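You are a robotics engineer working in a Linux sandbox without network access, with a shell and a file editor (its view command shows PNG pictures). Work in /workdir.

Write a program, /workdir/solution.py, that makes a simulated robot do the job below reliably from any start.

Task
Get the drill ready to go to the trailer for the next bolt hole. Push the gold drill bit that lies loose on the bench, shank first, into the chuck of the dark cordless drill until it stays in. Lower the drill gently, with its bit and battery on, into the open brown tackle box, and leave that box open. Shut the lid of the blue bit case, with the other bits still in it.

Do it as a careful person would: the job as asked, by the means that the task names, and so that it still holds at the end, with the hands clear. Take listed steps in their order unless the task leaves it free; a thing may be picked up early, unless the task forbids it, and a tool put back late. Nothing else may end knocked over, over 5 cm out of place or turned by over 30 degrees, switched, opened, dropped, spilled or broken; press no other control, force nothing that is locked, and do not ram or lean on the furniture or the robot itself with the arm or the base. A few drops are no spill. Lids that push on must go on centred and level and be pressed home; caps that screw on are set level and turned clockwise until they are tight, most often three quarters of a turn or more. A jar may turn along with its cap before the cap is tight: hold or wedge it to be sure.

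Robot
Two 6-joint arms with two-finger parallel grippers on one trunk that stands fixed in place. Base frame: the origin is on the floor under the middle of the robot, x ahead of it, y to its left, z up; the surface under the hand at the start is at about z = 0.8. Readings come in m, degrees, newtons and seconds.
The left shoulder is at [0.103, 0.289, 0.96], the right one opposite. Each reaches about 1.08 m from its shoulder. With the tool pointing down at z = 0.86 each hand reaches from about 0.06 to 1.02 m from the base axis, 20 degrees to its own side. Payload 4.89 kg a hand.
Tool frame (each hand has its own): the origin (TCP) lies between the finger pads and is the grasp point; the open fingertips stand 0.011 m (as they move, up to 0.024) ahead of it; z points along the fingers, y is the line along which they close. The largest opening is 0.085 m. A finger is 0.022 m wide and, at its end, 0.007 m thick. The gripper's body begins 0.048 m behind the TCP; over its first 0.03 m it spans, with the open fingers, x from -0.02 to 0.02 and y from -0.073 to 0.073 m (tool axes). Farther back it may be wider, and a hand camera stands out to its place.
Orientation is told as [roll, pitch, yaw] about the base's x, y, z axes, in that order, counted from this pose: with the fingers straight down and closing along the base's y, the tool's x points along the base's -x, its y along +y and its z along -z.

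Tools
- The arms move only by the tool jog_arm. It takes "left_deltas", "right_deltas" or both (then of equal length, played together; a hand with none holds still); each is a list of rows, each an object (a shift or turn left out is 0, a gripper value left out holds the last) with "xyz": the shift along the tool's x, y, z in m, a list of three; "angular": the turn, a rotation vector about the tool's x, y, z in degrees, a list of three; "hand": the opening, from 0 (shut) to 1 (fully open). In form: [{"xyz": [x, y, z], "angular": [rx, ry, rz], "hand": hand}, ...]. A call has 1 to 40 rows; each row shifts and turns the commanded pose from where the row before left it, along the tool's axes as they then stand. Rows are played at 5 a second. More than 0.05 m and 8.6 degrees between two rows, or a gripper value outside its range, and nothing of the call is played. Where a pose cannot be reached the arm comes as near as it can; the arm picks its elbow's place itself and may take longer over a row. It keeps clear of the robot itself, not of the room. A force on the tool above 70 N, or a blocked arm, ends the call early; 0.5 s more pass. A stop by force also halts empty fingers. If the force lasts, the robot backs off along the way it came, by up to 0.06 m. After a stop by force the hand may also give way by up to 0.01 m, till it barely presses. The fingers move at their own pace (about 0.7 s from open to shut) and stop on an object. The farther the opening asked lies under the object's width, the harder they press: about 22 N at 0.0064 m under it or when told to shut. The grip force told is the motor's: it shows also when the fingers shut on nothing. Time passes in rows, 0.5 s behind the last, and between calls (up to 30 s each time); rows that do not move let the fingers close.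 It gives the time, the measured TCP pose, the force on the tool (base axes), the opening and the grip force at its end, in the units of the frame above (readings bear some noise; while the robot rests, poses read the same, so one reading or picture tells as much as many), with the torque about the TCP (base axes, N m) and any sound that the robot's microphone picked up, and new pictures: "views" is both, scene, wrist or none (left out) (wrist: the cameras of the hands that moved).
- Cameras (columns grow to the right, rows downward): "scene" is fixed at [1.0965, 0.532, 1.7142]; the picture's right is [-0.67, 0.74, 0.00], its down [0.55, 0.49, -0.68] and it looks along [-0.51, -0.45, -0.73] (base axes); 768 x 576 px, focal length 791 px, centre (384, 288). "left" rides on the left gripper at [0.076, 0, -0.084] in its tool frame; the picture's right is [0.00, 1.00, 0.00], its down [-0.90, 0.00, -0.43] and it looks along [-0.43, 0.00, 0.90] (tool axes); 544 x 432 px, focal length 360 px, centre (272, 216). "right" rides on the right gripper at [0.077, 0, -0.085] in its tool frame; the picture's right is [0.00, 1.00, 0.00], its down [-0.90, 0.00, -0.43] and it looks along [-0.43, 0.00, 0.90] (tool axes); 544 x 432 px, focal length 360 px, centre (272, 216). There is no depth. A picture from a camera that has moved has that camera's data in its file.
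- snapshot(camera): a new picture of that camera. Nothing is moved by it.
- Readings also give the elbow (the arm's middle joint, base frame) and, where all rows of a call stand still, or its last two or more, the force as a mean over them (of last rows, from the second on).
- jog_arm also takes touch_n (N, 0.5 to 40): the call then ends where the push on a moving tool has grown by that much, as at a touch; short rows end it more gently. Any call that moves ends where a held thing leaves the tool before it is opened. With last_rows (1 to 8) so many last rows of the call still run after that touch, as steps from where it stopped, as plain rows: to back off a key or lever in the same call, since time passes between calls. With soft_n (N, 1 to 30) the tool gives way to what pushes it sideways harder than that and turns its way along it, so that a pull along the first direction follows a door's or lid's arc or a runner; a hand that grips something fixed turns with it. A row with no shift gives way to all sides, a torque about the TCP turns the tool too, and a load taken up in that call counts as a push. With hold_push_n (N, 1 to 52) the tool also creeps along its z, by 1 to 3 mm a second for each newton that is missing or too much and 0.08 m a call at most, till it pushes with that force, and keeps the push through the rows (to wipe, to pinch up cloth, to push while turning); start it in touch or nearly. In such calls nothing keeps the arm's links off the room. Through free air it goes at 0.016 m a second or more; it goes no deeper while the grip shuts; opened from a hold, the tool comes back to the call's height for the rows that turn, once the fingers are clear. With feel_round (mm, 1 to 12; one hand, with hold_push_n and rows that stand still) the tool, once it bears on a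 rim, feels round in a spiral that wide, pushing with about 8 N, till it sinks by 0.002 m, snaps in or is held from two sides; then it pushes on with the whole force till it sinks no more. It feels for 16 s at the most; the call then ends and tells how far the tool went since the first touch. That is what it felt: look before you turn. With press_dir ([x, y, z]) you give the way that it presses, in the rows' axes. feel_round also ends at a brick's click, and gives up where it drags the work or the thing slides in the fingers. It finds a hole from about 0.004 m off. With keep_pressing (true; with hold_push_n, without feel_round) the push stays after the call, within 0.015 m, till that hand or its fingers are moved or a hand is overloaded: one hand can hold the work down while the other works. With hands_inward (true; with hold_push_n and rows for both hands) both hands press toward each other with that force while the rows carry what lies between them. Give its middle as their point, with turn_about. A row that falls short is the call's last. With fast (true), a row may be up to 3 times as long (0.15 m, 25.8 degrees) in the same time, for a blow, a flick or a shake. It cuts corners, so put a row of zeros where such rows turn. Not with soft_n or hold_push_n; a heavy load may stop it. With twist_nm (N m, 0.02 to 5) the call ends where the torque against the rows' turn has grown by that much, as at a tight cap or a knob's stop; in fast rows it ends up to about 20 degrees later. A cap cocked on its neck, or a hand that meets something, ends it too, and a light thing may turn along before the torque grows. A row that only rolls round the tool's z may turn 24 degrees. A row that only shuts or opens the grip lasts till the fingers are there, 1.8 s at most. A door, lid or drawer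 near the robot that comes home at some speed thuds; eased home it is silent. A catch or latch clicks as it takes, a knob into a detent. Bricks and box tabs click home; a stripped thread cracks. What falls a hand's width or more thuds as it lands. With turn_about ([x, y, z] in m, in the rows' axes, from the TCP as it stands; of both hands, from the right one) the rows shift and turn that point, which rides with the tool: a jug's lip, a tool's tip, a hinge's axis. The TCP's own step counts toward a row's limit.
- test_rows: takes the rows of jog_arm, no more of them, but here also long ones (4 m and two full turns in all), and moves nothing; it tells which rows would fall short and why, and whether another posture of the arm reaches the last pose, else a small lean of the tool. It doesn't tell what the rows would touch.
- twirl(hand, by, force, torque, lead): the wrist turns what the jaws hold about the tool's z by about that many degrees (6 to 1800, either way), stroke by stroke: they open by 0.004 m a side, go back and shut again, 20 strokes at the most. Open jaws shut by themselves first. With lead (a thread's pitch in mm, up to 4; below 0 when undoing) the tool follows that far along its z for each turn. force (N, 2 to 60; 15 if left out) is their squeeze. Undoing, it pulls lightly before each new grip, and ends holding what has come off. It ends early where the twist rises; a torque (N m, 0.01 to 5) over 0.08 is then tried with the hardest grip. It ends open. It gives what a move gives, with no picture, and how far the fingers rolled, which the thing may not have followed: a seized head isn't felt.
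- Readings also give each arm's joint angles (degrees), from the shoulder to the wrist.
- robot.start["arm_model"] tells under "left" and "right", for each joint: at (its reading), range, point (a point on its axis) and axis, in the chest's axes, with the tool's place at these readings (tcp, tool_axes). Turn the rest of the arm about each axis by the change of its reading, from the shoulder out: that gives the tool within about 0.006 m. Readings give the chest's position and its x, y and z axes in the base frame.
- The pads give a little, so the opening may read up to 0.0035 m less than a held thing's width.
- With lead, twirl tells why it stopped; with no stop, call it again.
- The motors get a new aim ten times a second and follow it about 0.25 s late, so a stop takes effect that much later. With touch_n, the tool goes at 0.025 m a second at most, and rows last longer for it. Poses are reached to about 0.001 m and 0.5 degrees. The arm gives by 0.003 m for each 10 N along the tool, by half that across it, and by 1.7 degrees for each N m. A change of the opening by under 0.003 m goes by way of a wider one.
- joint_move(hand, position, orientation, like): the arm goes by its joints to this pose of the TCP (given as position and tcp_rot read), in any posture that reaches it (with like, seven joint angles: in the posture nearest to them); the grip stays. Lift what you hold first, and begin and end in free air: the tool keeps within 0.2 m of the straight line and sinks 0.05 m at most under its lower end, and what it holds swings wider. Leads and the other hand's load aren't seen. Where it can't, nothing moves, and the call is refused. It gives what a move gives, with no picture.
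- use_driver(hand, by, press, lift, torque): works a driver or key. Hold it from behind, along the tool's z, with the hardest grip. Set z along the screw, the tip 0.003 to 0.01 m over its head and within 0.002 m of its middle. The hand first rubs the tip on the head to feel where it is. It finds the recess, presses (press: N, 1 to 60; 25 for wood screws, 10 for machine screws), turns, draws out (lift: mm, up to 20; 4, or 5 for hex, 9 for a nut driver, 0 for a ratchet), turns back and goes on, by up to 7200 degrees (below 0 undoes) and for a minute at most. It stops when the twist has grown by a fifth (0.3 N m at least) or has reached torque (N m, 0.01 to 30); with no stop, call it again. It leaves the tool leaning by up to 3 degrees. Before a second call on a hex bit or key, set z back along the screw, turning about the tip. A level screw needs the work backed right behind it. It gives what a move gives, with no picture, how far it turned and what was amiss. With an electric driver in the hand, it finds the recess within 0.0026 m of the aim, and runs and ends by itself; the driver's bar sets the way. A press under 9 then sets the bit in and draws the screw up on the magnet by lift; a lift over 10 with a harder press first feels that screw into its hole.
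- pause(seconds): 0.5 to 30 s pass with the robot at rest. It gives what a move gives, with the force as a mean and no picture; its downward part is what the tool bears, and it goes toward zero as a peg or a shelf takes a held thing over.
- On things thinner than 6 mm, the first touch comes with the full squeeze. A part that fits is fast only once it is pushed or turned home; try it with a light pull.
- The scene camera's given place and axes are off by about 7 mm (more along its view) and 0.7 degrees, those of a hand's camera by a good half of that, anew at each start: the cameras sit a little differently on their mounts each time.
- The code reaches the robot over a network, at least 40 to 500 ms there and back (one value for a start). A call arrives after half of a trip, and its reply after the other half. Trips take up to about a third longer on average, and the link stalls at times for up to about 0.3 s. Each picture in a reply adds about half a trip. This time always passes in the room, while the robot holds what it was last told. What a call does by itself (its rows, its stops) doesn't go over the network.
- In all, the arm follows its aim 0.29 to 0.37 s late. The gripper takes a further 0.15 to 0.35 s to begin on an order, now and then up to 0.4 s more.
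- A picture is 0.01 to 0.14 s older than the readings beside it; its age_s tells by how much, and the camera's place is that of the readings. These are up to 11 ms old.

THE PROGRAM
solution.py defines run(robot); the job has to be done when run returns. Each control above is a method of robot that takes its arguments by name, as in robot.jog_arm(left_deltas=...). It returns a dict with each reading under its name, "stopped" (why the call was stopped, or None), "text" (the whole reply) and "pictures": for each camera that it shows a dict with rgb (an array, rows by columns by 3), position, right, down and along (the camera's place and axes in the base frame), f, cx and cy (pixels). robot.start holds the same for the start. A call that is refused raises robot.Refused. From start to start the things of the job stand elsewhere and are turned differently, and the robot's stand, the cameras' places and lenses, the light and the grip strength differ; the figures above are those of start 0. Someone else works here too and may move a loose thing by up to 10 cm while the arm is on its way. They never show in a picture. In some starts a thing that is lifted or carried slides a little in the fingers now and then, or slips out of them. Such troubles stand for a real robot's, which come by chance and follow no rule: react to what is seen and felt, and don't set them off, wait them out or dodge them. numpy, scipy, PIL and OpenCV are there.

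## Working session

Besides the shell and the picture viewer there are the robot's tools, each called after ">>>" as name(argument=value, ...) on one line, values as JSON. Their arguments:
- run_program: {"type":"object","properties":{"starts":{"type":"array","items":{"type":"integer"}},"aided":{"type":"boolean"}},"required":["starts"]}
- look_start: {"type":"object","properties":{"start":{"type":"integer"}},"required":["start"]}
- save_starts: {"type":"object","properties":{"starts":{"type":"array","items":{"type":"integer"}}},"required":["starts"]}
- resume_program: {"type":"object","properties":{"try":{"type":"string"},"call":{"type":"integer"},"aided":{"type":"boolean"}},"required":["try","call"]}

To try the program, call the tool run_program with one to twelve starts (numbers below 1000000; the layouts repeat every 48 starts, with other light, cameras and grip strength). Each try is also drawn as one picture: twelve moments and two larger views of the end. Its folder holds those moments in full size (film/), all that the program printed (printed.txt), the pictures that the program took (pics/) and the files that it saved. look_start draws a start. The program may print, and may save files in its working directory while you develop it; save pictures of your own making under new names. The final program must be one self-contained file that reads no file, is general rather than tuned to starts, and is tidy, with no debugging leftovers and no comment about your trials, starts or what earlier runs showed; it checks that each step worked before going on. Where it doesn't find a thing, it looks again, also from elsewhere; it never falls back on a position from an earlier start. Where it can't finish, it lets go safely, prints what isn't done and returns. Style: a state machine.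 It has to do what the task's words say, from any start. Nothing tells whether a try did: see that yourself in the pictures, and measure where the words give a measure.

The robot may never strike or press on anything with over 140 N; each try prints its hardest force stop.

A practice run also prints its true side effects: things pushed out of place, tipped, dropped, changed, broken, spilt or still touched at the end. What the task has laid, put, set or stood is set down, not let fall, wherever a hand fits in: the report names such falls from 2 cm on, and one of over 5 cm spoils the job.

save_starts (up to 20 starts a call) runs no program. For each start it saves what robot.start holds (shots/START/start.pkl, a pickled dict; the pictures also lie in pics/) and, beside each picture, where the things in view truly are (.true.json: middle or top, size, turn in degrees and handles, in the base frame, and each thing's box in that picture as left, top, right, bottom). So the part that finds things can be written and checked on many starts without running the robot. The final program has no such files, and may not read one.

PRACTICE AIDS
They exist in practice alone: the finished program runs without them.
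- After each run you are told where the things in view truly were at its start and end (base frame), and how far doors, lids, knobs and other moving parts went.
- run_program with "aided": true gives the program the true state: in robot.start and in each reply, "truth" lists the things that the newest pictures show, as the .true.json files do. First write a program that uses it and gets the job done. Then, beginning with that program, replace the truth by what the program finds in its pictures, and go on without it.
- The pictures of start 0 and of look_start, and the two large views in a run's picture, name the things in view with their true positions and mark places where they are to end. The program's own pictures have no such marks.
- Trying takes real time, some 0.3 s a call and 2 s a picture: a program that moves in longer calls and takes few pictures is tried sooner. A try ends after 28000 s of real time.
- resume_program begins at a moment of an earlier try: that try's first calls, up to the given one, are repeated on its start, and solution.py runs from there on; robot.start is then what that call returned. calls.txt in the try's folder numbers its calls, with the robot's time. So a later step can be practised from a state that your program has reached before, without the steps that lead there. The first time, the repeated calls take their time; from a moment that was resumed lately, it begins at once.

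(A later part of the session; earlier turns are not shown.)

```bash
cd /workdir; cat src/g_find.py
```

```text
# ======================================================================================
# Finding things: a coarse search by colour among voxels, then a fit of outlines to edges.
# ======================================================================================

WORK_CORNER, WORK_SIZE = np.array([0.10, -0.60]), np.array([1.15, 1.25])
PLACE_STEPS = np.array([0.001, 0.001, 0.3, 0.5])


@dataclass(frozen=True)
class Thing:
    """A thing on the bench. `place` is (x, y, yaw), and for the case also its lid's angle;
    `rest` tells which way the drill lies; `support` is the share of its outline that was seen."""

    kind: str
    place: tuple
    rest: int = 0
    support: float = 0.0

    @property
    def frame(self):
        return placed(self.place[:3]) @ RESTS.get(self.kind, [np.eye(4)])[self.rest]

    @property
    def hulls(self):
        own = case_hulls(self.place[3]) if self.kind == "case" else HULLS[self.kind]
        frame = self.frame
        return [apply(frame, hull) for hull in own]

    @property
    def blocks(self):
        return moved(case_blocks(self.place[3]) if self.kind == "case" else BLOCKS[self.kind], self.frame)


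RESTS = {"drill": DRILL_RESTS, "bit": [BIT_REST]}
HULLS = {"wood": BOARD_HULLS, "box": BOX_HULLS, "drill": DRILL_HULLS, "bit": [BIT_HULL]}
BLOCKS = {"wood": BENCH_BLOCKS, "box": BOX_BLOCKS, "drill": DRILL_BLOCKS + [DRILL_HANDLE], "bit": [BIT_BLOCK]}
FORMS = {"wood": [Thing("wood", (0, 0, 0))], "box": [Thing("box", (0, 0, 0))],
         "case": [Thing("case", (0, 0, 0, angle)) for angle in (112, 60, 0)],
         "drill": [Thing("drill", (0, 0, 0), rest) for rest in range(len(DRILL_RESTS))]}


def depth_in(hulls, points):
    """About how far points lie inside the union of hulls; below zero outside."""
    planes = [ConvexHull(hull).equations for hull in hulls]
    return np.max([-(points @ p[:, :3].T + p[:, 3]).max(axis=-1) for p in planes], axis=0)


def evidence(view, kind):
    """For each pixel, how much its colour speaks for and against a thing. Other things, which
    may stand in front of it, count for little."""
    shares, shown = view.shares, 1 - view.hidden
    bare = shares["floor"] + shares["bench"]
    return shares[kind] * shown, (bare + 0.3 * (1 - bare - shares[kind])) * shown


def candidates(kind, views, cell=0.01):
    """The places, best first, where a thing's shape is best filled with its colour in all views."""
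    size = tuple(np.round(WORK_SIZE / cell).astype(int).tolist())
    top = max(hull[:, 2].max() for hull in FORMS[kind][0].hulls)
    levels = BENCH_Z + 0.01 + (top - BENCH_Z) * np.array([0, 0.1, 0.22, 0.36, 0.55, 0.8])
    volume = np.zeros((len(levels), 2) + size[::-1], np.float32)
    for view in views:
        images = [cv2.GaussianBlur(image * (view.descent > 0.1), (0, 0), 2) for image in evidence(view, kind)]
        for layer, z in zip(volume, levels):
            if view.frame[2, 3] > z + 0.03:
                layer += view.from_above(images, (*WORK_CORNER, z), cell, size)[0]
    volume = (volume[:, 0] + 0.03) / (volume[:, 0] + 2 * volume[:, 1] + 0.3)
    found = []
    for form in FORMS[kind]:
        reach = int(min(0.5, max(np.linalg.norm(hull[:, :2], axis=1).max() for hull in form.hulls)) / cell) + 5
        x, y = np.meshgrid(*[cell * np.arange(-reach, reach + 1)] * 2)
        depth = np.array([depth_in(form.hulls, np.dstack([x, y, np.full_like(x, z)])) for z in levels])
        within = np.hypot(x, y) < cell * reach
        inside, around = within & (depth > -0.005), within & (depth < -0.012) & (depth > -0.04)
        kernels = (inside / inside.sum() - around / around.sum()).astype(np.float32)
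        for yaw in np.arange(-180, 180, 7.5):
            spin = cv2.getRotationMatrix2D((reach, reach), -yaw, 1)
            scores = sum(cv2.filter2D(layer, -1, cv2.warpAffine(kernel, spin, x.shape), borderType=cv2.BORDER_CONSTANT)
                         for layer, kernel in zip(volume, kernels) if kernel.any())
            _, score, _, at = cv2.minMaxLoc(scores)
            found.append((score, replace(form, place=(*WORK_CORNER + cell * np.array(at), yaw, *form.place[3:]))))
    distinct = []
    for _, thing in sorted(found, key=lambda pair: -pair[0]):
        if not any(thing.rest == other.rest and thing.place[3:] == other.place[3:]
                   and np.all(np.less(gap(thing.frame, other.frame), (0.08, 25))) for other in distinct):
            distinct.append(thing)
    return distinct


def outline(view, hulls, others, spacing=5):
    """Even points on the visible outline of hulls: for each, the two corners that it lies between
    (numbered through all hulls), its share of the way, and its outward normal in the picture."""
    points = np.vstack(hulls)
    pixels, ahead = view.project(points), apply(inverse(view.frame), points)[:, 2] > 0.03
    ends, shares, first = [np.zeros((0, 2), int)], [np.zeros(0)], 0
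    for hull in hulls:
        own = first + np.nonzero(ahead[first:first + len(hull)])[0]
        ring = own[cv2.convexHull(pixels[own].astype(np.float32), returnPoints=False)[:, 0]] if len(own) > 2 else []
        for a, b in zip(ring, np.roll(ring, -1)):
            count = min(200, int(np.linalg.norm(pixels[a] - pixels[b]) / spacing + 0.6))
            ends.append(np.tile((a, b), (count, 1)))
            shares.append((np.arange(count) + 0.5) / max(count, 1))
        first += len(hull)
    ends, shares = np.vstack(ends), np.concatenate(shares)[:, None]
    spots = points[ends[:, 0]] * (1 - shares) + points[ends[:, 1]] * shares
    at = view.project(spots)
    normals = unit(pixels[ends[:, 1]] - pixels[ends[:, 0]])[:, ::-1] * (1, -1)
    keep = view.shows(at, 5) & (sample(view.mask(hulls), at + 2.5 * normals) == 0)
    keep &= sample(cv2.dilate(view.hidden, np.ones((7, 7), np.uint8)), at) == 0
    keep[keep] = ~blocked(view.frame[:3, 3], spots[keep], others)
    return ends[keep], shares[keep], at[keep], normals[keep]


def blocked(eye, points, hulls):
    """Whether a hull stands between the eye and each point."""
    out = np.zeros(len(points), bool)
    for hull in hulls:
        planes = ConvexHull(hull).equations
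        height, rate = planes[:, :3] @ eye + planes[:, 3], (points - eye) @ planes[:, :3].T + 1e-12
        enters = np.where(rate < 0, -height / rate, 0).max(axis=1, initial=0)
        out |= enters < np.where(rate > 0, -height / rate, 0.98).min(axis=1, initial=0.98)
    return out


def edges(view, share, pixels, normals, reach):
    """Along each normal, how far off a sharp edge with more of a surface inside than outside lies,
    and how plain it is, from 0 to 1."""
    steps = np.arange(-reach - 3, reach + 3.1, 0.5)
    spots = pixels[:, None] + steps[:, None] * normals[:, None]
    tint = np.stack([sample(view.tint[..., k], spots) for k in range(3)], axis=-1) * (1, 3, 3)
    sharp = np.linalg.norm(tint[:, 7:-5] - tint[:, 5:-7], axis=-1)
    own = sample(share, spots)
    drop = (own[:, :-12] + own[:, 2:-10] - own[:, 10:-2] - own[:, 12:]) / 2
    strength = sharp * np.maximum(drop + 0.1 * own[:, :-12], 0)
    nearness = 1 - 0.5 * (steps[6:-6] / reach) ** 2
    return peak_of(strength * nearness, steps[6:-6]), np.minimum(strength.max(axis=1) / 0.03, 1)


def fit_outline(hulls_of, values, views, share_of, others=(), reaches=(14, 8, 4, 3), firmness=0.02):
    """Moves hulls, which `hulls_of` gives for values of about a millimetre's effect each, until
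    their outline lies on the edges in the views. Gives the values and the share that lies on edges."""
    values, first = np.array(values, float), np.array(values, float)
    for reach in reaches:
        marks = []
        for view in views:
            ends, shares, pixels, normals = outline(view, hulls_of(values), others)
            off, plain = edges(view, share_of(view), pixels, normals, reach)
            marks.append((view, ends, shares, pixels + off[:, None] * normals, normals, plain))

        def offsets(trial):
            points = np.vstack(hulls_of(trial))
            return np.concatenate([np.sum((view.project(points[ends[:, 0]] * (1 - shares) + points[ends[:, 1]] * shares)
                                           - found) * normals, axis=1) for view, ends, shares, found, normals, _ in marks])

        off, plain = offsets(values), np.concatenate([mark[-1] for mark in marks])
        if len(off) < 12:
            return values, 0.0
        slopes = np.column_stack([offsets(values + step) - off for step in np.eye(len(values))])
        change = np.zeros(len(values))
        for scale in np.linspace(reach, 0.25 * reach, 6):
            weighed = slopes.T * plain / (1 + ((off + slopes @ change) / scale) ** 2) ** 2
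            change = -np.linalg.solve(weighed @ slopes + firmness * np.eye(len(values)),
                                      weighed @ off + firmness * (values - first))
        values = values + change
    return values, float(np.mean(plain * (np.abs(off + slopes @ change) < 2)))


def refined(thing, views, others, **options):
    steps = PLACE_STEPS[:len(thing.place)]
    values, support = fit_outline(lambda v: replace(thing, place=tuple(v * steps)).hulls, thing.place / steps,
                                  views, lambda view: view.shares[thing.kind], others, **options)
    return replace(thing, place=tuple(values * steps), support=support)


def agreement(thing, views):
    """By how many pixels the colours within a thing's outline speak for it rather than against it."""
    return sum(np.subtract(*evidence(view, thing.kind))[view.mask(thing.hulls) > 0].sum() for view in views)


def find(kind, views, others=()):
    """The best place of a thing in the views."""
    def merit(thing):
        return thing.support * max(agreement(thing, views), 1)

    best = max((refined(thing, views, others) for thing in candidates(kind, views)[:3]), key=merit)
    if kind == "box":
        x, y, yaw = best.place
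        best = max((refined(replace(best, place=(x, y, yaw + quarter)), views, others, reaches=(20, 14, 8, 4, 3))
                    for quarter in (0, 90, 180, 270)), key=merit)
    return best


def bare_bench(view, wood, hulls):
    """The pixels that show the bench top itself."""
    covered = cv2.dilate(view.mask(hulls + wood.hulls) | view.hidden, np.ones((7, 7), np.uint8))
    return view.mask([apply(wood.frame, BENCH_TOP)]) & (1 - covered)


def find_bit(views, wood, others, cell=0.002):
    """The place on the bench that looks most like a golden bar, and how much it stands out."""
    size = tuple(np.round(WORK_SIZE / cell).astype(int).tolist())
    total, weight = np.zeros((2,) + size[::-1], np.float32)
    for view in views:
        bare = (bare_bench(view, wood, others) * view.descent ** 3).astype(np.float32)
        (golden, valid), _ = view.from_above([view.shares["bit"], bare], (*WORK_CORNER, BENCH_Z + BIT_RADIUS), cell, size)
        around = cv2.GaussianBlur(golden * valid, (0, 0), 6) / (cv2.GaussianBlur(valid, (0, 0), 6) + 1e-6)
        valid /= (view.frame[2, 3] - BENCH_Z) ** 2
        total += (golden - around) * valid
        weight += valid
    golden = total / (weight + 0.05)
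    x, y = np.meshgrid(*[cell * np.arange(-46, 47)] * 2)
    found = []
    for yaw in range(0, 180, 4):
        along, across = np.abs(apply(turn(EZ, -yaw), np.dstack([x, y, 0 * x]))).transpose(2, 0, 1)[:2]
        bar = np.clip((BIT_RADIUS - across) / cell + 0.5, 0, 1)
        inside, beyond = bar * (along < BIT_LENGTH / 2), bar * (along > BIT_LENGTH / 2 + 0.004) * (along < 0.09)
        beside = (along < BIT_LENGTH / 2) * (across > 0.007) * (across < 0.013)
        kernel = inside / inside.sum() - 0.6 * beside / beside.sum() - 0.4 * beyond / beyond.sum()
        _, score, _, at = cv2.minMaxLoc(cv2.filter2D(golden, -1, kernel.astype(np.float32)))
        found.append((score, (*WORK_CORNER + cell * np.array(at), yaw)))
    score, place = max(found)
    return Thing("bit", place), score


def fluting(view, bit, start, end):
    """How much the brightness changes along a stretch of the bit: much on its flutes, little on its shank."""
    axis = apply(bit, np.linspace(start, end, 40)[:, None] * EZ)
    across = unit(np.cross(bit[:3, 2], axis[0] - view.frame[:3, 3]))
    pixels = view.project(axis + np.linspace(-0.6, 0.6, 5)[:, None, None] * BIT_RADIUS * across)
    seen = np.log(sample(grey(view.rgb, 0.5), pixels))
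    return np.abs(seen[:, 4:] - seen[:, :-4]).mean()


def shank_first(bit, views):
    """The bit, turned end for end if its flutes are seen where its shank should be."""
    near, far = (sum(fluting(view, bit.frame, *stretch) for view in views) for stretch in ((0.006, 0.038), (0.078, 0.110)))
    return bit if near < far else replace(bit, place=np.add(bit.place, (0, 0, 180)))
```

```bash
cd /workdir; cat src/h_tasks.py
```

```text
# ======================================================================================
# Grasps and places: the ways to do each step, and which of them has the most room.
# The bit's frame lies in the end of its shank; z points to its tip.
# ======================================================================================

BIT_OPENING, HANDLE_OPENING, HANDLE_WIDTH = 0.026, 0.062, 0.044
STAND_OFF = 0.025
MOVE_COST = 9.0
SEATED = pose((0, 0, -CHUCK_DEPTH))
HANDLE_MIDDLE = np.array([0, -0.109, -0.114])


def other_hand(hand):
    return HANDS[hand == "left"]


def hand_over(hand, x, y, z, yaw, pitch):
    """A tool pose for the left hand, or its mirror image for the right hand."""
    side = -INWARD[hand]
    return pose((x, side * y, z)) @ turn(EZ, side * yaw) @ turn(EY, -pitch) @ pose(rotation=TOOL_DOWN)


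PARKED = {hand: hand_over(hand, 0.30, 0.44, 1.38, -42, 18) for hand in HANDS}


def raised(poses, heights, way=EZ):
    """Poses shifted by each of several distances, along a new last axis."""
    return pose(np.multiply.outer(heights, way)) @ poses[..., None, :, :]


def shortage(room):
    """The cost of having little room."""
    return np.where(room < 0, np.inf, 6 * np.maximum(1 - room / 0.008, 0) + 2 * np.maximum(1 - room / 0.025, 0))


def least(options):
    """The cheapest of (cost, result) pairs; the result is None if none has a finite cost."""
    return min([(np.inf, None), *options], key=lambda pair: pair[0])


def cheapest(costs, check, tries=12):
    """Puts options, cheapest first, to a check that gives a further cost and a result.
    Gives the least total cost and its result."""
    best = (np.inf, None)
    for flat in np.argsort(costs, axis=None)[:tries]:
        index = np.unravel_index(flat, costs.shape)
        if costs[index] < best[0] - 3.5:
            more, result = check(*index)
            best = least([best, (costs[index] + more, result)])
    return best


def bit_block(bit):
    return rod(bit[:3, 3], apply(bit, BIT_LENGTH * EZ), BIT_RADIUS)


def bit_spheres(bit):
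    return beads(apply(bit, 0.004 * EZ), apply(bit, (BIT_LENGTH - 0.004) * EZ), BIT_RADIUS + 0.002, 10)


def bit_grasps(bit):
    """Tool poses that pinch the lying bit, and a cost for each."""
    grasps, costs = [], []
    for (side, far), (tilt, askew), (along, off) in itertools.product(
            ((1, 0), (-1, 5)), ((0, 0), (8, 0.5), (-8, 1)), ((0.056, 0), (0.046, 0.5), (0.068, 1), (0.082, 4))):
        height = BENCH_Z + 0.001 + PAD_HALF_WIDTH * np.sin(np.radians(abs(tilt)))
        spot = apply(bit, along * EZ) * (1, 1, 0) + height * EZ
        grasps.append(aimed(spot, -EZ, -side * bit[:3, 2]) @ turn(EY, side * tilt) @ pose(-fingertip(0.009) * EZ))
        costs.append(far + askew + off)
    return np.array(grasps), np.array(costs)


@dataclass(frozen=True)
class Grip:
    """A hold on the drill's handle: the tool's pose and the way by which it leaves, in the drill's frame."""

    tool: np.ndarray
    way: np.ndarray
    reach: float


def handle_grip(roll, lean, facing, short, veer, reach):
    around = pose(HANDLE_MIDDLE) @ turn(EY, roll)
    tool = around @ turn(EX, -lean) @ aimed((0, 0, 0), -EZ, -facing * EY) @ pose(-short * EZ)
    return Grip(tool, (around @ turn(EX, -veer))[:3, 2], reach)


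FRONT_GRIP = handle_grip(0, 14.5, 1, 0.016, 3, 0.13)
GRIPS = [FRONT_GRIP] + [handle_grip(roll, lean, facing, 0.008, lean, 0.08)
                        for roll in (-90, 90) for facing in (-1, 1) for lean in (8, 18)]


@dataclass(frozen=True)
class Hold:
    """How a hand gets to the drill and takes it from a place, or leaves it there: the tool's tracks
    away from that place, empty and loaded."""

    hand: str
    grip: Grip
    drill: Thing
    empty: np.ndarray
    loaded: np.ndarray


def box_places(box, roll, pitch):
    """Places of the drill on its back in the box, by yaw and shift; its poses as it touches down there
    with a tilt from which it rights itself; and the gaps that it leaves to the walls."""
    points = np.vstack(DRILL_HULLS + [spindle((BIT_LENGTH - CHUCK_DEPTH, BIT_RADIUS))])
    lying = DRILL_RESTS[ON_BACK]
    pivot = apply(lying, HANDLE_MIDDLE) * (1, 1, 0) + BENCH_Z * EZ
    tilted = turn(EY, roll, pivot) @ turn(EX, pitch, pivot) @ lying
    tilted = pose((BOX_FLOOR - apply(tilted, points)[:, 2].min()) * EZ) @ tilted
    yaws = np.arange(0, 360, 8)
    spread = apply(turn(EZ, yaws), np.vstack([apply(lying, points), apply(tilted, points)]))[..., :2]
    low, high = spread.min(axis=1)[:, None], spread.max(axis=1)[:, None]
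    shifts = np.array(list(itertools.product(np.arange(-5, 6) * 0.011, np.arange(-2, 3) * 0.012)))
    gaps = ((BOX_X - BOX_WALL, BOX_Y - BOX_WALL) - (high - low) / 2 - np.abs(shifts)).min(axis=2)
    spots = (shifts - (low + high) / 2) @ box.frame[:2, :2].T + box.frame[:2, 3]
    places = np.dstack([spots, np.broadcast_to(box.place[2] + yaws[:, None], gaps.shape)])
    return places, placed(places) @ tilted, gaps


def lid_tracks(case):
    """Tracks of the shut fingers that come down behind the case's lid and push it shut, and a cost for each."""
    tip, tracks, costs = fingertip(0), [], []
    arc = [apply(case_lid(angle), (0.115, 0, 0.005)) - PAD_HALF_WIDTH * EX
           for angle in np.linspace(min(case.place[3], 85), 0, 13)]
    behind = apply(case_lid(case.place[3]), (0.16, 0, 0.035))[0] - PAD_HALF_WIDTH
    start = np.array([min(behind, arc[0][0]), 0, arc[0][2]]) + 0.015 * EZ * (case.place[3] < 85)
    spots = np.array([start + 0.08 * EZ, start + 0.04 * EZ, start, *arc])
    for (aside, off), (lean, askew), facing in itertools.product(
            ((0, 0), (0.045, 0.5), (-0.045, 0.5)), ((0, 0), (20, 1), (-20, 1)), (1, -1)):
        tools = aimed(spots + (0, aside, 0.003 * abs(lean) / 20), turn(EX, lean)[:3, :3] @ -EZ, facing * EX)
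        tracks.append(case.frame @ tools @ pose(-tip * EZ))
        costs.append(off + askew)
    return np.array(tracks), np.array(costs)


@dataclass(frozen=True)
class Scene:
    """The things as last seen. `bit` is the loose bit's pose on the bench, or None if it is not there;
    `fitted` tells whether it sits in the chuck."""

    wood: Thing
    box: Thing
    case: Thing
    drill: Thing
    bit: np.ndarray = None
    fitted: bool = False

    def drill_blocks(self, drill):
        return drill.blocks + [bit_block(drill.frame @ SEATED)] * self.fitted

    def drill_load(self, grip):
        spheres = np.vstack([DRILL_SPHERES] + [bit_spheres(SEATED)] * self.fitted)
        return np.column_stack([apply(inverse(grip.tool), spheres[:, :3]), spheres[:, 3]])

    def space(self, hand, opening, other=None, skip=(), extra=(), low=False, touched=(), load=()):
        """The room for one arm, with the other one parked or at a given pose. With `low`, the fingers
        and the load may meet the bench top."""
        partner = other_hand(hand)
        top, *blocks = self.wood.blocks + self.box.blocks + list(extra)
        blocks += arm_blocks(partner, PARKED[partner] if other is None else other)
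        blocks += [] if "case" in skip else self.case.blocks
        blocks += [] if "drill" in skip else self.drill_blocks(self.drill)
        return Space(hand, blocks + [top] * (not low), opening, load, [top] * low + list(touched))

    def best_insertion(self, hand, held):
        """The cost and the tool pose that holds the bit's end in the chuck's mouth."""
        tools = self.drill.frame @ turn(EZ, np.arange(0, 360, 10)) @ inverse(held)
        track = raised(tools, [-CHUCK_DEPTH - 0.004, 0, STAND_OFF + 0.02], self.drill.frame[:3, 2])
        track = np.concatenate([track, track[:, :1] @ pose(-0.045 * EZ)], axis=1)
        costs = shortage(self.space(hand, BIT_OPENING).room_at(track).min(axis=1))
        return costs.min(), tools[costs.argmin()]

    def best_bit_grasp(self):
        """The cost, and the hand and its track up from the lying bit, such that it can be put into the chuck."""
        grasps, own = bit_grasps(self.bit)
        spaces = [self.space(hand, BIT_OPENING, low=True) for hand in HANDS]

        def check(h, k):
            cost, _ = self.best_insertion(HANDS[h], inverse(grasps[k]) @ self.bit)
            track, room = spaces[h].escape(grasps[k] @ pose(-0.02 * EZ), EZ, 0.06 * np.isfinite(cost))
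            return cost + shortage(room) / 2, (HANDS[h], np.array([grasps[k], *track]))

        return cheapest(own + np.array([shortage(space.room_at(grasps)) for space in spaces]), check, tries=30)

    def handling_costs(self, hand, grip, frames):
        """Rough costs of holding the drill at poses."""
        tip = bit_spheres(inverse(grip.tool) @ SEATED)[-2:] if self.fitted else ()
        return shortage(self.space(hand, HANDLE_OPENING, skip=["drill"], low=True, load=tip).room_at(frames @ grip.tool))

    def hold(self, hand, grip, drill, frame=None):
        """The cost and the tracks of taking or leaving the drill; `frame` is its pose in the hand there."""
        tool, inside = (drill.frame if frame is None else frame) @ grip.tool, self.in_box(drill.frame)
        slim = grown(self.drill_blocks(drill), -0.009 if frame is None else -0.014)
        empty, room = self.space(hand, HANDLE_OPENING, skip=["drill"], extra=slim, low=True).escape(
            tool, drill.frame[:3, :3] @ grip.way, grip.reach + 0.07 * inside)
        load = self.drill_load(grip) - (0, 0, 0, 0.014 * (drill is self.drill))
        loaded, more = self.space(hand, HANDLE_WIDTH, skip=["drill"], low=True, load=load).escape(
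            tool, EZ, 0.21 if inside else 0.06)
        return shortage(min(room, more)), Hold(hand, grip, drill, empty, loaded)

    def in_box(self, frames):
        """Whether the drill is in the box at poses."""
        return np.all(np.abs(apply(inverse(self.box.frame) @ frames, HANDLE_MIDDLE)[..., :2]) < (BOX_X, BOX_Y), axis=-1)

    def best_stowing(self, hand):
        """The cost and the hold of leaving the drill in the box."""
        costs, options = [], []
        for roll, pitch in itertools.product((0, 7, -7, 13, -13, 18, -18), (0, 4, -4, 8, -8)):
            places, frames, gaps = box_places(self.box, roll, pitch)
            cost = np.where(gaps > 0.008, (roll / 6) ** 2 + (pitch / 3) ** 2 + np.maximum(0.024 - gaps, 0) * 300, np.inf)
            tried = cost < min(costs, default=np.inf) + 6
            cost[tried] += self.handling_costs(hand, FRONT_GRIP, frames[tried])
            cost[~tried] = np.inf
            for yaw, shift in enumerate(cost.argmin(axis=1)):
                costs.append(cost[yaw, shift])
                options.append((Thing("drill", tuple(places[yaw, shift])), frames[yaw, shift]))
        return cheapest(np.array(costs), lambda k: self.hold(hand, FRONT_GRIP, *options[k]))

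    def bench_places(self, rest):
        """Free places for the drill on the near part of the bench, and a cost for each."""
        grid = list(itertools.product(np.arange(0.05, 0.42, 0.045), np.arange(-0.52, -0.05, 0.045), range(0, 360, 20)))
        frames = self.wood.frame @ placed(grid) @ pose(-apply(DRILL_RESTS[rest], HANDLE_MIDDLE) * (1, 1, 0))
        own = np.vstack([DRILL_SPHERES] + [bit_spheres(SEATED)] * self.fitted)
        spheres = apply(frames @ DRILL_RESTS[rest], own[:, :3])
        along = apply(inverse(self.wood.frame), spheres[:, spheres[0, :, 2] < BENCH_Z + 0.05])[..., 0]
        others = self.wood.blocks[1:] + self.case.blocks + self.box.blocks
        others += [] if self.bit is None else grown([bit_block(self.bit)], 0.01)
        room = sphere_gaps(spheres, own[:, 3], others).min(axis=1) - 0.01
        free = (room > 0) & (along.min(axis=1) > 0.025) & (along.max(axis=1) < 0.45) & ~self.in_box(frames @ DRILL_RESTS[rest])
        yaws = np.degrees(np.arctan2(frames[:, 1, 0], frames[:, 0, 0]))
        drills = [Thing("drill", tuple(place), rest) for place in np.column_stack([frames[:, :2, 3], yaws])[free]]
        return drills, 3 * np.maximum(1 - room[free] / 0.05, 0)

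    def takes(self):
        """For each hand and grip with which the drill can be taken where it lies, the cost and the hold."""
        takes = [self.hold(hand, grip, self.drill) for hand in HANDS for grip in GRIPS]
        return [(cost, hold) for cost, hold in takes if np.isfinite(cost)]

    def best_restaging(self, takes, stowing):
        """The cost of moving the drill on the bench and doing the rest from there, and the two holds of
        that move. A drill that lies on its side is first stood upright, from where it can be laid on its back."""
        rest = ON_BACK if self.drill.rest in (ON_BACK, UPRIGHT) else UPRIGHT
        takes = [(cost, take) for cost, take in takes if rest == UPRIGHT or take.grip is FRONT_GRIP]
        drills, crowded = self.bench_places(rest)
        if not drills or not takes:
            return np.inf, None
        frames = np.array([drill.frame for drill in drills])
        later = replace(self, fitted=self.fitted or rest == ON_BACK)
        onward = np.array([later.handling_costs(hand, FRONT_GRIP, frames) + (stowing[hand][0] if rest == ON_BACK else 0)
                           for hand in HANDS])
        usable = np.isfinite(onward).any(axis=0)
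        costs = np.full((len(takes), len(drills)), np.inf)
        for row, (cost, take) in zip(costs, takes):
            row[usable] = MOVE_COST + cost + self.handling_costs(take.hand, take.grip, frames[usable])

        def check(k, place):
            take, drill = takes[k][1], drills[place]
            cost, leave = self.hold(take.hand, take.grip, drill)
            if np.isfinite(cost):
                cost += later.hold(HANDS[onward[:, place].argmin()], FRONT_GRIP, drill)[0] / 2
            if np.isfinite(cost) and rest == ON_BACK and self.bit is not None:
                cost += replace(self, drill=drill).best_bit_grasp()[0]
            return cost, (take, leave)

        return cheapest(costs + crowded + onward.min(axis=0), check)

    def best_move(self):
        """The two holds of the drill's next move, or None if the bit should be fitted first or nothing can be done."""
        fitted = replace(self, fitted=True)
        stowing = {hand: fitted.best_stowing(hand) for hand in HANDS}
        best = (np.inf, None)
        if self.drill.rest == ON_BACK:
            best = least([(cost + stowing[take.hand][0], (take, stowing[take.hand][1])) for cost, take in fitted.takes()])
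            if not self.fitted:
                best = (best[0] + self.best_bit_grasp()[0], None)
        if best[0] > MOVE_COST + least(stowing.values())[0] + 6:
            best = least([best, self.best_restaging(self.takes(), stowing)])
        return best[1]
```

```bash
cd /workdir; cat tools/mk.sh tools/dev1.py tools/off.py tools/vt.py; cat tmp/e1.py tmp/p11.py tmp/f1.py tmp/b1.py; cat tools/montage.py
```

```text
#!/bin/bash
# builds an experiment: sources + dev helpers + the given file
cat src/[a-h]_*.py tools/dev1.py "$1" > solution.py
python -c "import ast;ast.parse(open('solution.py').read())"
import pickle
def truth(r): return {t['name']:t for t in r['truth']}
def camera_pose(target,dist,az,tilt):
    f=np.array([np.cos(np.radians(az)),np.sin(np.radians(az)),0])
    al=f*np.sin(np.radians(tilt))-EZ*np.cos(np.radians(tilt))
    return aimed(np.asarray(target)-al*dist,al,np.cross(EZ,f))@inverse(CAMERA_MOUNT)
class X(Driver):
    blocks=[]
    def space(s,h,opening=None,extra=[],**kw):
        o=HANDS[h=='left']
        return Space(h,s.blocks+extra+arm_blocks(o,s.tool(o)),s.opening(h) if opening is None else opening,**kw)
    def go(s,h,goal,extra=[],**kw):
        sp=s.space(h,extra=extra,**kw); p=sp.path(s.tool(h),goal)
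        if p is None: print('no path',h,np.round(goal[:3,3],3),sp.room_at(goal)); return False
        st=s.follow(h,p)
        if st: print('STOP',st)
        d,a=gap(s.tool(h),goal)
        if d>0.003 or a>1: print('off',round(d,4),round(a,1))
        return True
    def lin(s,h,goal,**kw):
        st=s.follow(h,[goal],**kw)
        if st: print('STOP',st)
    def snap(s,c):
        r=s.robot.snapshot(camera=c); return r
    def brief(s,h,tag=''):
        r=s.reading
        print(tag,r[h+'_position'],r[h+'_tcp_rot'],'F',r[h+'_ft_force'],'T',r[h+'_torque'],'w',r[h+'_gripper_width'],r[h+'_grip_force'],[l for l in r['text'].split('\n') if 'sound' in l or 'heard' in l])
def down(p,yaw=0): return pose(p,turn(EZ,yaw)[:3,:3]@TOOL_DOWN)
def true_world(T):
    W={}
    B=T.get('tackle box')
    if B: W['box']=placed([*B['top'][:2],B['yaw']])
    elif 'brown tackle box' in T: B=T['brown tackle box']; W['box']=placed([*B['centre'][:2],B['yaw']])@pose(-0.004*EX)
    L=T['blue bit case lid']; W['case']=placed([*L['pivot'][:2],np.degrees(np.arctan2(L['axis'][0],-L['axis'][1]))]); W['lid']=L['now']
    W['bench']=np.array([L['pivot'][0]-0.7262+0.241,L['pivot'][1]-0.2922+0.087,45])
    c=T['drill chuck']; a=unit(c['axis']); m=np.array(c['pivot']); D=T['black cordless drill']
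    if a[2]>0.5: W['drill']=placed([m[0],m[1],np.degrees(np.arctan2(a[0],-a[1]))])@DRILL_RESTS[0]
    else:
        y=m-np.array(D['centre']); y=unit(y-a*(y@a)); side=np.sign(np.cross(y,a)[2]); R=DRILL_RESTS[1 if side>0 else 2]; W['drill']=placed([m[0],m[1],np.degrees(np.arctan2(a[1],a[0])-np.arctan2(R[1,2],R[0,2]))])@R
    if 'large drill bit' in T: b=T['large drill bit']; W['bit']=(np.array(b['centre']),b['yaw'])
    return W
def true_things(W):
    yaw=lambda F:np.degrees(np.arctan2(F[1,0],F[0,0])); P=lambda F:(F[0,3],F[1,3],yaw(F))
    r=0 if W['drill'][2,2]>0.5 else 1 if W['drill'][2,0]>0 else 2
    T={'wood':Thing('wood',tuple(W['bench'])),'case':Thing('case',P(W['case'])+(W['lid'],)),'drill':Thing('drill',P(W['drill']@inverse(DRILL_RESTS[r])),r)}
    if 'box' in W: T['box']=Thing('box',P(W['box']))
    return T

def drill_truth(T):
    c=T['drill chuck']; a=unit(c['axis']); m=np.array(c['pivot']); b=np.array(T['drill battery']['centre'])
    y=m-b; y=unit(y-a*(y@a)); return pose(m,np.column_stack([np.cross(y,a),y,a]))
def show(F): return np.round(F[:3,3]*1000,1).tolist(),np.round(Rotation.from_matrix(F[:3,:3]).as_rotvec(degrees=True),1).tolist()
np.set_printoptions(precision=3,suppress=True,linewidth=200)
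import glob,sys
sys.path.insert(0,'/workdir/tools')
exec(''.join(open(f).read() for f in sorted(glob.glob('/workdir/src/[a-e]_*.py')))+open('/workdir/tools/dev1.py').read())
from truth import things,start
def why(sp,tool):
    j=joints_for(sp.hand,tool[None])
    if not np.all((j>=JOINT_LOW)&(j<=JOINT_HIGH)): return 'joints '+str(np.round(j[0]))
    t,L=forward(sp.hand,j); C=apply(t,sp.spheres[:,:3]); out=[]
    for k,b in enumerate(sp.blocks+sp.touched[1:]):
        for nm,P,R in (('link',L[:,3:],LINK_RADII[3:]+ARM_MARGIN),('hand',C,sp.spheres[:,3])):
            g=sphere_gaps(P[0][:,None],R[:,None],[b]).min(1); out.append((round(float(g.min()),4),nm,int(g.argmin()),k))
    return sorted(out)[:2]
exec(open('/workdir/tools/off.py').read())
from data import *
from montage import montage
np.set_printoptions(precision=2,suppress=True,linewidth=160)
def true_world(T):
    W={}
    B=T.get('tackle box')
    if B: W['box']=placed([*B['top'][:2],B['yaw']])
    L=T['blue bit case lid']; W['case']=placed([*L['pivot'][:2],np.degrees(np.arctan2(L['axis'][0],-L['axis'][1]))]); W['lid']=L['now']
    W['bench']=np.array([L['pivot'][0]-0.7262+0.241,L['pivot'][1]-0.2922+0.087,45])
    c=T['drill chuck']; a=unit(c['axis']); m=np.array(c['pivot']); D=T['black cordless drill']
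    if a[2]>0.5: W['drill']=placed([m[0],m[1],np.degrees(np.arctan2(a[0],-a[1]))])@DRILL_RESTS[0]
    else:
        y=m-np.array(D['centre']); y=unit(y-a*(y@a)); side=np.sign(np.cross(y,a)[2]); R=DRILL_RESTS[1 if side>0 else 2]; W['drill']=placed([m[0],m[1],np.degrees(np.arctan2(a[1],a[0])-np.arctan2(R[1,2],R[0,2]))])@R
    if 'large drill bit' in T: b=T['large drill bit']; W['bit']=(np.array(b['centre']),b['yaw'])
    return W
exec(''.join(open(f).read() for f in sorted(glob.glob('/workdir/src/[f-h]_*.py'))))
def views_of(L):
    cams={h:Camera() for h in HANDS}; V=[]
    for e in L:
        c=e['camera']
        if c=='scene': continue
        o=HANDS[c=='left']; v=View(cams[c],e['pic'],e['opening'][c],arm_blocks(o,e['tools'][o])); v.hand=c; v.e=e; V.append(v)
    return V,cams
def true_things(W):
    yaw=lambda F:np.degrees(np.arctan2(F[1,0],F[0,0])); P=lambda F:(F[0,3],F[1,3],yaw(F))
    r=0 if W['drill'][2,2]>0.5 else 1 if W['drill'][2,0]>0 else 2
    T={'wood':Thing('wood',tuple(W['bench'])),'case':Thing('case',P(W['case'])+(W['lid'],)),'drill':Thing('drill',P(W['drill']@inverse(DRILL_RESTS[r])),r)}
    if 'box' in W: T['box']=Thing('box',P(W['box']))
    return T
def bare_of(v,T):
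    cover=v.mask([h for t in T.values() for h in t.hulls]+[corners(T['wood'].blocks[2])])|v.hidden
    return v.mask([apply(T['wood'].frame,BENCH_TOP)])&(1-cv2.dilate(cover,np.ones((9,9),np.uint8)))
def calibrated(d,bench=True):
    L=load_log(d); W=true_world(all_truth(L)); V,cams=views_of(L); C=Calibration(cams.values())
    for v in V[:2]: C.add_fingers(v)
    C.solve()
    for h in HANDS: cams[h].cast=colour_cast([v for v in V if v.hand==h][:4])
    if bench:
        for v in V[:8]: C.add_bench(v,bare_of(v,true_things(W)))
        C.solve()
    return V,W,C
def plane(v,F,xr,yr,res,step=0.02,gain=1.6):
    from pic import grid
    xs=np.arange(xr[0],xr[1],res); ys=np.arange(yr[1],yr[0],-res); X,Y=np.meshgrid(xs,ys)
    uv=v.project(apply(F,np.stack([X,Y,0*X],-1).reshape(-1,3))).reshape(*X.shape,2).astype(np.float32)
    return grid(np.clip(cv2.remap(v.rgb[:,:,::-1].copy(),uv,None,cv2.INTER_CUBIC)*gain,0,255).astype(np.uint8),xr,yr,res,step)

def true_hulls(W):
    return {'box':[apply(W['box'],h) for h in BOX_HULLS],'case':[apply(W['case'],h) for h in case_hulls(W['lid'])],'drill':[apply(W['drill'],h) for h in DRILL_HULLS],'board':[apply(placed(W['bench']),h) for h in BOARD_HULLS]}
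def overlay(v,hulls,S=2,centre=None,size=300):
    im=cv2.resize(v.rgb[:,:,::-1],None,fx=S,fy=S,interpolation=cv2.INTER_CUBIC); im=np.clip(im*1.3,0,255).astype(np.uint8)
    for h in hulls:
        uv=v.project(h)
        if abs(uv).max()<5000: cv2.polylines(im,[cv2.convexHull(np.round(((uv+0.5)*S-0.5)*8).astype(np.int32))],True,(0,255,0),1,cv2.LINE_AA,3)
    if centre is not None:
        c=v.project(centre)*S; im=cv2.getRectSubPix(im,(size,size),(float(c[0]),float(c[1])))
    return im
CL=['other','bench','box','case','drill','board']
def labels(v,W):
    m=v.outline(apply(placed(W['bench']),BENCH_TOP)); H=true_hulls(W); o=v.frame[:3,3]
    items=[(np.linalg.norm(h.mean(0)-o)*(1.5 if n=='board' and apply(inverse(placed(W['bench'])),o)[1]<0 else 0.5 if n=='board' else 1),CL.index(n),h) for n in H for h in H[n]]
    items.append((np.linalg.norm(apply(placed(W['bench']),(0.78,-0.32,0.9))-o),9,apply(placed(W['bench']),slab((0.72,-0.38,0.8),(0.84,-0.26,1.06)))))
    for _,k,h in sorted(items,key=lambda a:-a[0]): v.outline(h,m,k)
    for h in HANDS:
        if h!=v.camera:
            for b in arm_blocks(h,v.tools[h]): v.outline(corners(b),m,9)
        else:
            for s in (-1,1): v.outline(corners(block((-0.014,s*0.040,-0.06),(0.016,s*0.07,0.014),v.tools[h])),m,9)
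    k=np.ones((5,5),np.uint8); m[cv2.erode(m,k)!=cv2.dilate(m,k)]=9
    return m
def layout(s):
    T=pickle.load(open('/workdir/tmp/layouts.pkl','rb'))[s]
    if 'tackle box' not in T: return None
    W=true_world(T); th=true_things(W); c=apply(placed(W['bench']),(0.068,-0.255,0.8045)) if 'bit' not in W else W['bit'][0]*(1,1,0)+0.8045*EZ
    d=unit((-1,1,0)); return th,aimed(c-0.058*d,d,EZ)
def G(rho,lam,flip,Y,short): return pose((0,Y,-0.114))@turn(EY,rho)@turn(EX,-lam)@aimed((0,0,0),-EZ,-flip*EY)@pose(-short*EZ)
def run(robot):
    x=X(robot); T=truth(robot.start)
    x.blocks=[block((0.3,-0.7,0.6),(1.5,0.7,1.0))]
    for h in HANDS: x.lin(h,pose(EZ*(1.36-x.tool(h)[2,3]))@x.tool(h)); x.go(h,PARKED[h])
    T.update(truth(x.snap('scene'))); T.update(truth(x.snap('right'))); T.setdefault('brown tackle box',dict(centre=[0.947,-0.222,0.895],yaw=-50))
    def now():
        T.update(truth(x.snap('scene'))); return drill_truth(T)
    for rho in (45,30,-30,-45,20,55,-55):
        th=true_things(true_world(T)); S=Scene(**th); best=None
        for h,flip in itertools.product(HANDS,(1,-1)):
            g=S.drill.frame@G(rho,8,flip,-0.104,0.008)
            r=S.low_space(h,0.08,skip=('drill',)).room_at(np.array([g,g@pose(-0.1*EZ),pose(0.05*EZ)@g])).min()
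            if best is None or r>best[0]: best=(r,h,flip,g)
        r,h,flip,g=best; print('RHO',rho,h,flip,round(r,3))
        if r<0: continue
        x.blocks=[b for t in th.values() for b in t.blocks]
        x.grip(h,0.08)
        if not x.go(h,g@pose(-0.1*EZ)): continue
        x.lin(h,g@pose(-0.05*EZ)); x.lin(h,g,step=0.01,touch_n=5); x.brief(h,'at'); print(show(inverse(g)@x.tool(h)))
        D0=now()
        x.grip(h,0); x.brief(h,'shut'); D=now(); print('  drill moved',show(inverse(D0)@D)); held=inverse(x.tool(h))@D
        x.lin(h,pose(EZ*0.03)@x.tool(h),step=0.005); x.brief(h,'lift'); print('  in hand',show(inverse(x.tool(h)@held)@now()))
        x.robot.pause(seconds=15); x.force(h); x.brief(h,'wait'); print('  in hand',show(inverse(x.tool(h)@held)@now()))
        x.lin(h,pose(-EZ*0.034)@x.tool(h),step=0.004,touch_n=8); x.brief(h,'down')
        x.grip(h,0.08); print('  released',show(inverse(D0)@now()))
        x.lin(h,x.tool(h)@pose(-0.1*EZ)); x.go(h,PARKED[h])
exec(open('/workdir/tools/vt.py').read())
exec(open('/workdir/tmp/p4.py').read().split('\n',1)[1].split("if __name__")[0])
import time
ims=[]
for s in ([int(a) for a in sys.argv[1:]] or range(48)):
    L=layout(s)
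    if L is None: continue
    th,bit=L; S=Scene(bit=bit,**th); t=time.time(); out=[]; im=draw(s,th,bit)
    for k in range(7):
        m=S.best_move()
        if m:
            take,leave=m; inside=S.in_box(leave.drill.frame)
            p=S.space(take.hand,HANDLE_WIDTH,skip=['drill'],load=S.drill_load(take.grip)).path(take.loaded[-1],leave.loaded[-1])
            p0=S.space(take.hand,HANDLE_OPENING).path(PARKED[take.hand],take.empty[-1])
            S=replace(S,drill=leave.drill); p1=S.space(take.hand,HANDLE_OPENING).path(leave.empty[-1],PARKED[take.hand])
            out.append('%s:%s%s'%(take.hand[0],'BOX' if inside else 'rest%d'%leave.drill.rest,[None if q is None else len(q) for q in (p0,p,p1)]))
            P=lambda p:np.round(np.column_stack([(0.6-p[:,1])*230,(1.08-p[:,0])*230])).astype(np.int32)
            for h in leave.drill.hulls: cv2.polylines(im,[cv2.convexHull(P(h))],True,(0,170,0) if leave.drill.rest==0 else (200,0,200),1)
            if inside: break
        elif not S.fitted and S.drill.rest==0:
            c,r=S.best_bit_grasp()
            if r is None: out.append('NO BIT'); break
            h,tr=r; held=inverse(tr[0])@S.bit; c2,tool=S.best_insertion(h,held)
            p=S.space(h,0.009,load=bit_spheres(held)).path(tr[-1],pose(0.045*S.drill.frame[:3,2])@tool)
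            out.append('%s:bit %.1f %s'%(h[0],c,None if p is None else len(p))); S=replace(S,bit=None,fitted=True)
        else: out.append('STUCK'); break
    tr,c=lid_tracks(S.case); lid=[(c+shortage(S.space(h,0,skip=['case'],touched=S.case.blocks[:1]).room_at(tr).min(1))).min() for h in HANDS]
    print(s,*out,'lid',np.round(lid,1),'%.0fs'%(time.time()-t),flush=True); ims.append(im)
while len(ims)%7: ims.append(ims[0]*0)
cv2.imwrite('tmp/a.png',np.vstack([np.hstack(ims[i:i+7]) for i in range(0,len(ims),7)]))
exec(open('/workdir/tools/vt.py').read())
import time
for d in sorted(glob.glob('/workdir/runs/015_start*'))[:12]:
    t=time.time(); V,W,C=calibrated(d); T=true_things(W); others=[]; out=[d[-2:],'%.0fs'%(time.time()-t)]
    for k in ('box','wood','case','drill'):
        t=time.time(); f=find(k,V,others); others+=f.hulls
        e=np.subtract(f.place,T[k].place); e[2]=(e[2]+180)%360-180; e[:2]=(T[k].frame[:3,:3].T@(e[0],e[1],0))[:2]*1000 if k!='drill' else e[:2]*1000
        out+=[k,np.round(e,1),'' if f.rest==T[k].rest else 'REST','%.2f %.0fs'%(f.support,time.time()-t)]
    print(*out,flush=True)
exec(open('/workdir/tools/vt.py').read())
import time
for d in sorted(glob.glob('runs/015_*')):
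    V,W,C=calibrated(d); T=true_things(W); V=V[:8]
    others=[h for k in ('box','case','drill') for h in T[k].hulls]
    t=time.time(); b,sc=find_bit(V,T['wood'],others); t=time.time()-t
    r=refined(b,V,others,reaches=(5,3,3)); vis=[v for v in V if v.shows(v.project(r.hulls[0])).all() and not blocked(v.frame[:3,3],r.hulls[0][::6],others).any() and not sample(v.hidden,v.project(r.hulls[0])).any()]
    f=[[round(fluting(v,r.frame,*st),2) for st in ((0.006,0.038),(0.078,0.11))] for v in vis]
    r=shank_first(r,vis)
    b2,sc2=find_bit(V,T['wood'],others+[apply(r.frame,slab((-0.02,-0.02,-0.02),(0.02,0.02,0.14)))])
    print(d[-2:],'score %.2f next %.2f'%(sc,sc2),np.round((np.array(b.place[:2])-W['bit'][0][:2])*1000,1) if 'bit' in W else None,np.round((np.array(r.place[:2])-W['bit'][0][:2])*1000,1) if 'bit' in W else None,round(r.place[2]%360,1),'sup %.2f'%r.support,np.array(f).ravel(),'%.1fs'%t,flush=True)
import sys, cv2, numpy as np
def montage(files, out, cols, scale=1.0, labels=None):
    ims=[cv2.imread(f) if isinstance(f,str) else f for f in files]
    ims=[cv2.resize(i,None,fx=scale,fy=scale,interpolation=cv2.INTER_AREA if scale<1 else cv2.INTER_CUBIC) for i in ims]
    h=max(i.shape[0] for i in ims); w=max(i.shape[1] for i in ims)
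    rows=(len(ims)+cols-1)//cols
    M=np.zeros((rows*h,cols*w,3),np.uint8)
    for k,i in enumerate(ims):
        i=i.copy()
        if labels: cv2.putText(i,str(labels[k]),(5,22),cv2.FONT_HERSHEY_SIMPLEX,0.7,(0,255,255),2)
        M[(k//cols)*h:(k//cols)*h+i.shape[0],(k%cols)*w:(k%cols)*w+i.shape[1]]=i
    cv2.imwrite(out,M)
if __name__=='__main__':
    out=sys.argv[1]; cols=int(sys.argv[2]); sc=float(sys.argv[3])
    montage(sys.argv[4:],out,cols,sc,[f.split('/')[-1][:-4] for f in sys.argv[4:]])
```

```bash
cd /workdir; ls runs; ls runs/015_start49 runs/008_start2 runs/008_start2/pics | head -120; cat tools/t4.py; cat tools/survey.py
```

```text
002_start1
005_start0
006_start2
007_start28
008_start2
009_start2
010_start2
011_start2
012_start21
013_start21
014_start21
015_start49
015_start52
015_start53
015_start54
015_start55
015_start56
015_start57
015_start58
015_start59
015_start73
015_start76
015_start78
016_start21
017_start21
runs/008_start2:
calls.txt
film
film.png
pics
printed.txt
solution.py

runs/008_start2/pics:
000_left.json
000_left.png
000_right.json
000_right.png
000_scene.json
000_scene.png
004_left.json
004_left.png
009_left.json
009_left.png
012_left.json
012_left.png
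014_left.json
014_left.png
017_left.json
017_left.png
020_left.json
020_left.png
021_scene.json
021_scene.png
050_left.json
050_left.png
051_scene.json
051_scene.png

runs/015_start49:
calls.txt
film
film.png
log.pkl
pics
printed.txt
solution.py
from off import *
class Y: pass
for s,bench in ((2,[0.252,0.086,45]),(21,[0.252,0.086,45]),(37,[0.252,0.011,45]),(1,[0.252,0.086,45])):
    x=Y(); scene_from_truth(x,things(s),bench)
    for h in HANDS:
        sp=Space(h,x.blocks,0.056)
        for gam in (-45,-35,35,45):
            for flip in (0,180):
                G=x.drill@pose((0,-0.095,-0.114))@turn(EY,gam)@turn(EX,-8)@aimed((0,0,0),-EZ,-EY)@turn(EZ,flip)@pose((0,0,-0.008))
                print(s,h,gam,flip,round(float(sp.room_at(G)),4),why(sp,G))
def run(robot):
    x=X(robot); log=[]
    def keep(r,tools):
        for c,p in r['pictures'].items():
            ok,png=cv2.imencode('.png',p['rgb'])
            log.append(dict(camera=c,pic={k:v for k,v in p.items() if k!='rgb'},png=png,tools=tools,truth=r.get('truth'),opening={h:x.opening(h) for h in HANDS}))
    tl=lambda:{h:x.tool(h) for h in HANDS}
    keep(robot.start,tl())
    for h in HANDS:
        t=x.tool(h); x.lin(h,pose([t[0,3],t[1,3],1.35],t[:3,:3]))
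    x.blocks=[block((0.3,-0.7,0.6),(1.5,0.7,1.0)),block((0.45,-0.55,0.6),(1.5,0.12,1.31))]
    S={'left':1,'right':-1}
    park=lambda h:down([0.30,S[h]*0.42,1.36],-S[h]*35)
    for h in HANDS:
        x.go(h,park(h)); keep(x.snap(h),tl())
    keep(x.snap('scene'),tl())
    for h in HANDS:
        for g in (down([0.58,S[h]*0.40,1.36],-S[h]*80),down([0.48,S[h]*0.06,1.36],S[h]*10)):
            if x.go(h,g): keep(x.snap(h),tl())
        x.go(h,park(h))
    pickle.dump(log,open('log.pkl','wb'))
```

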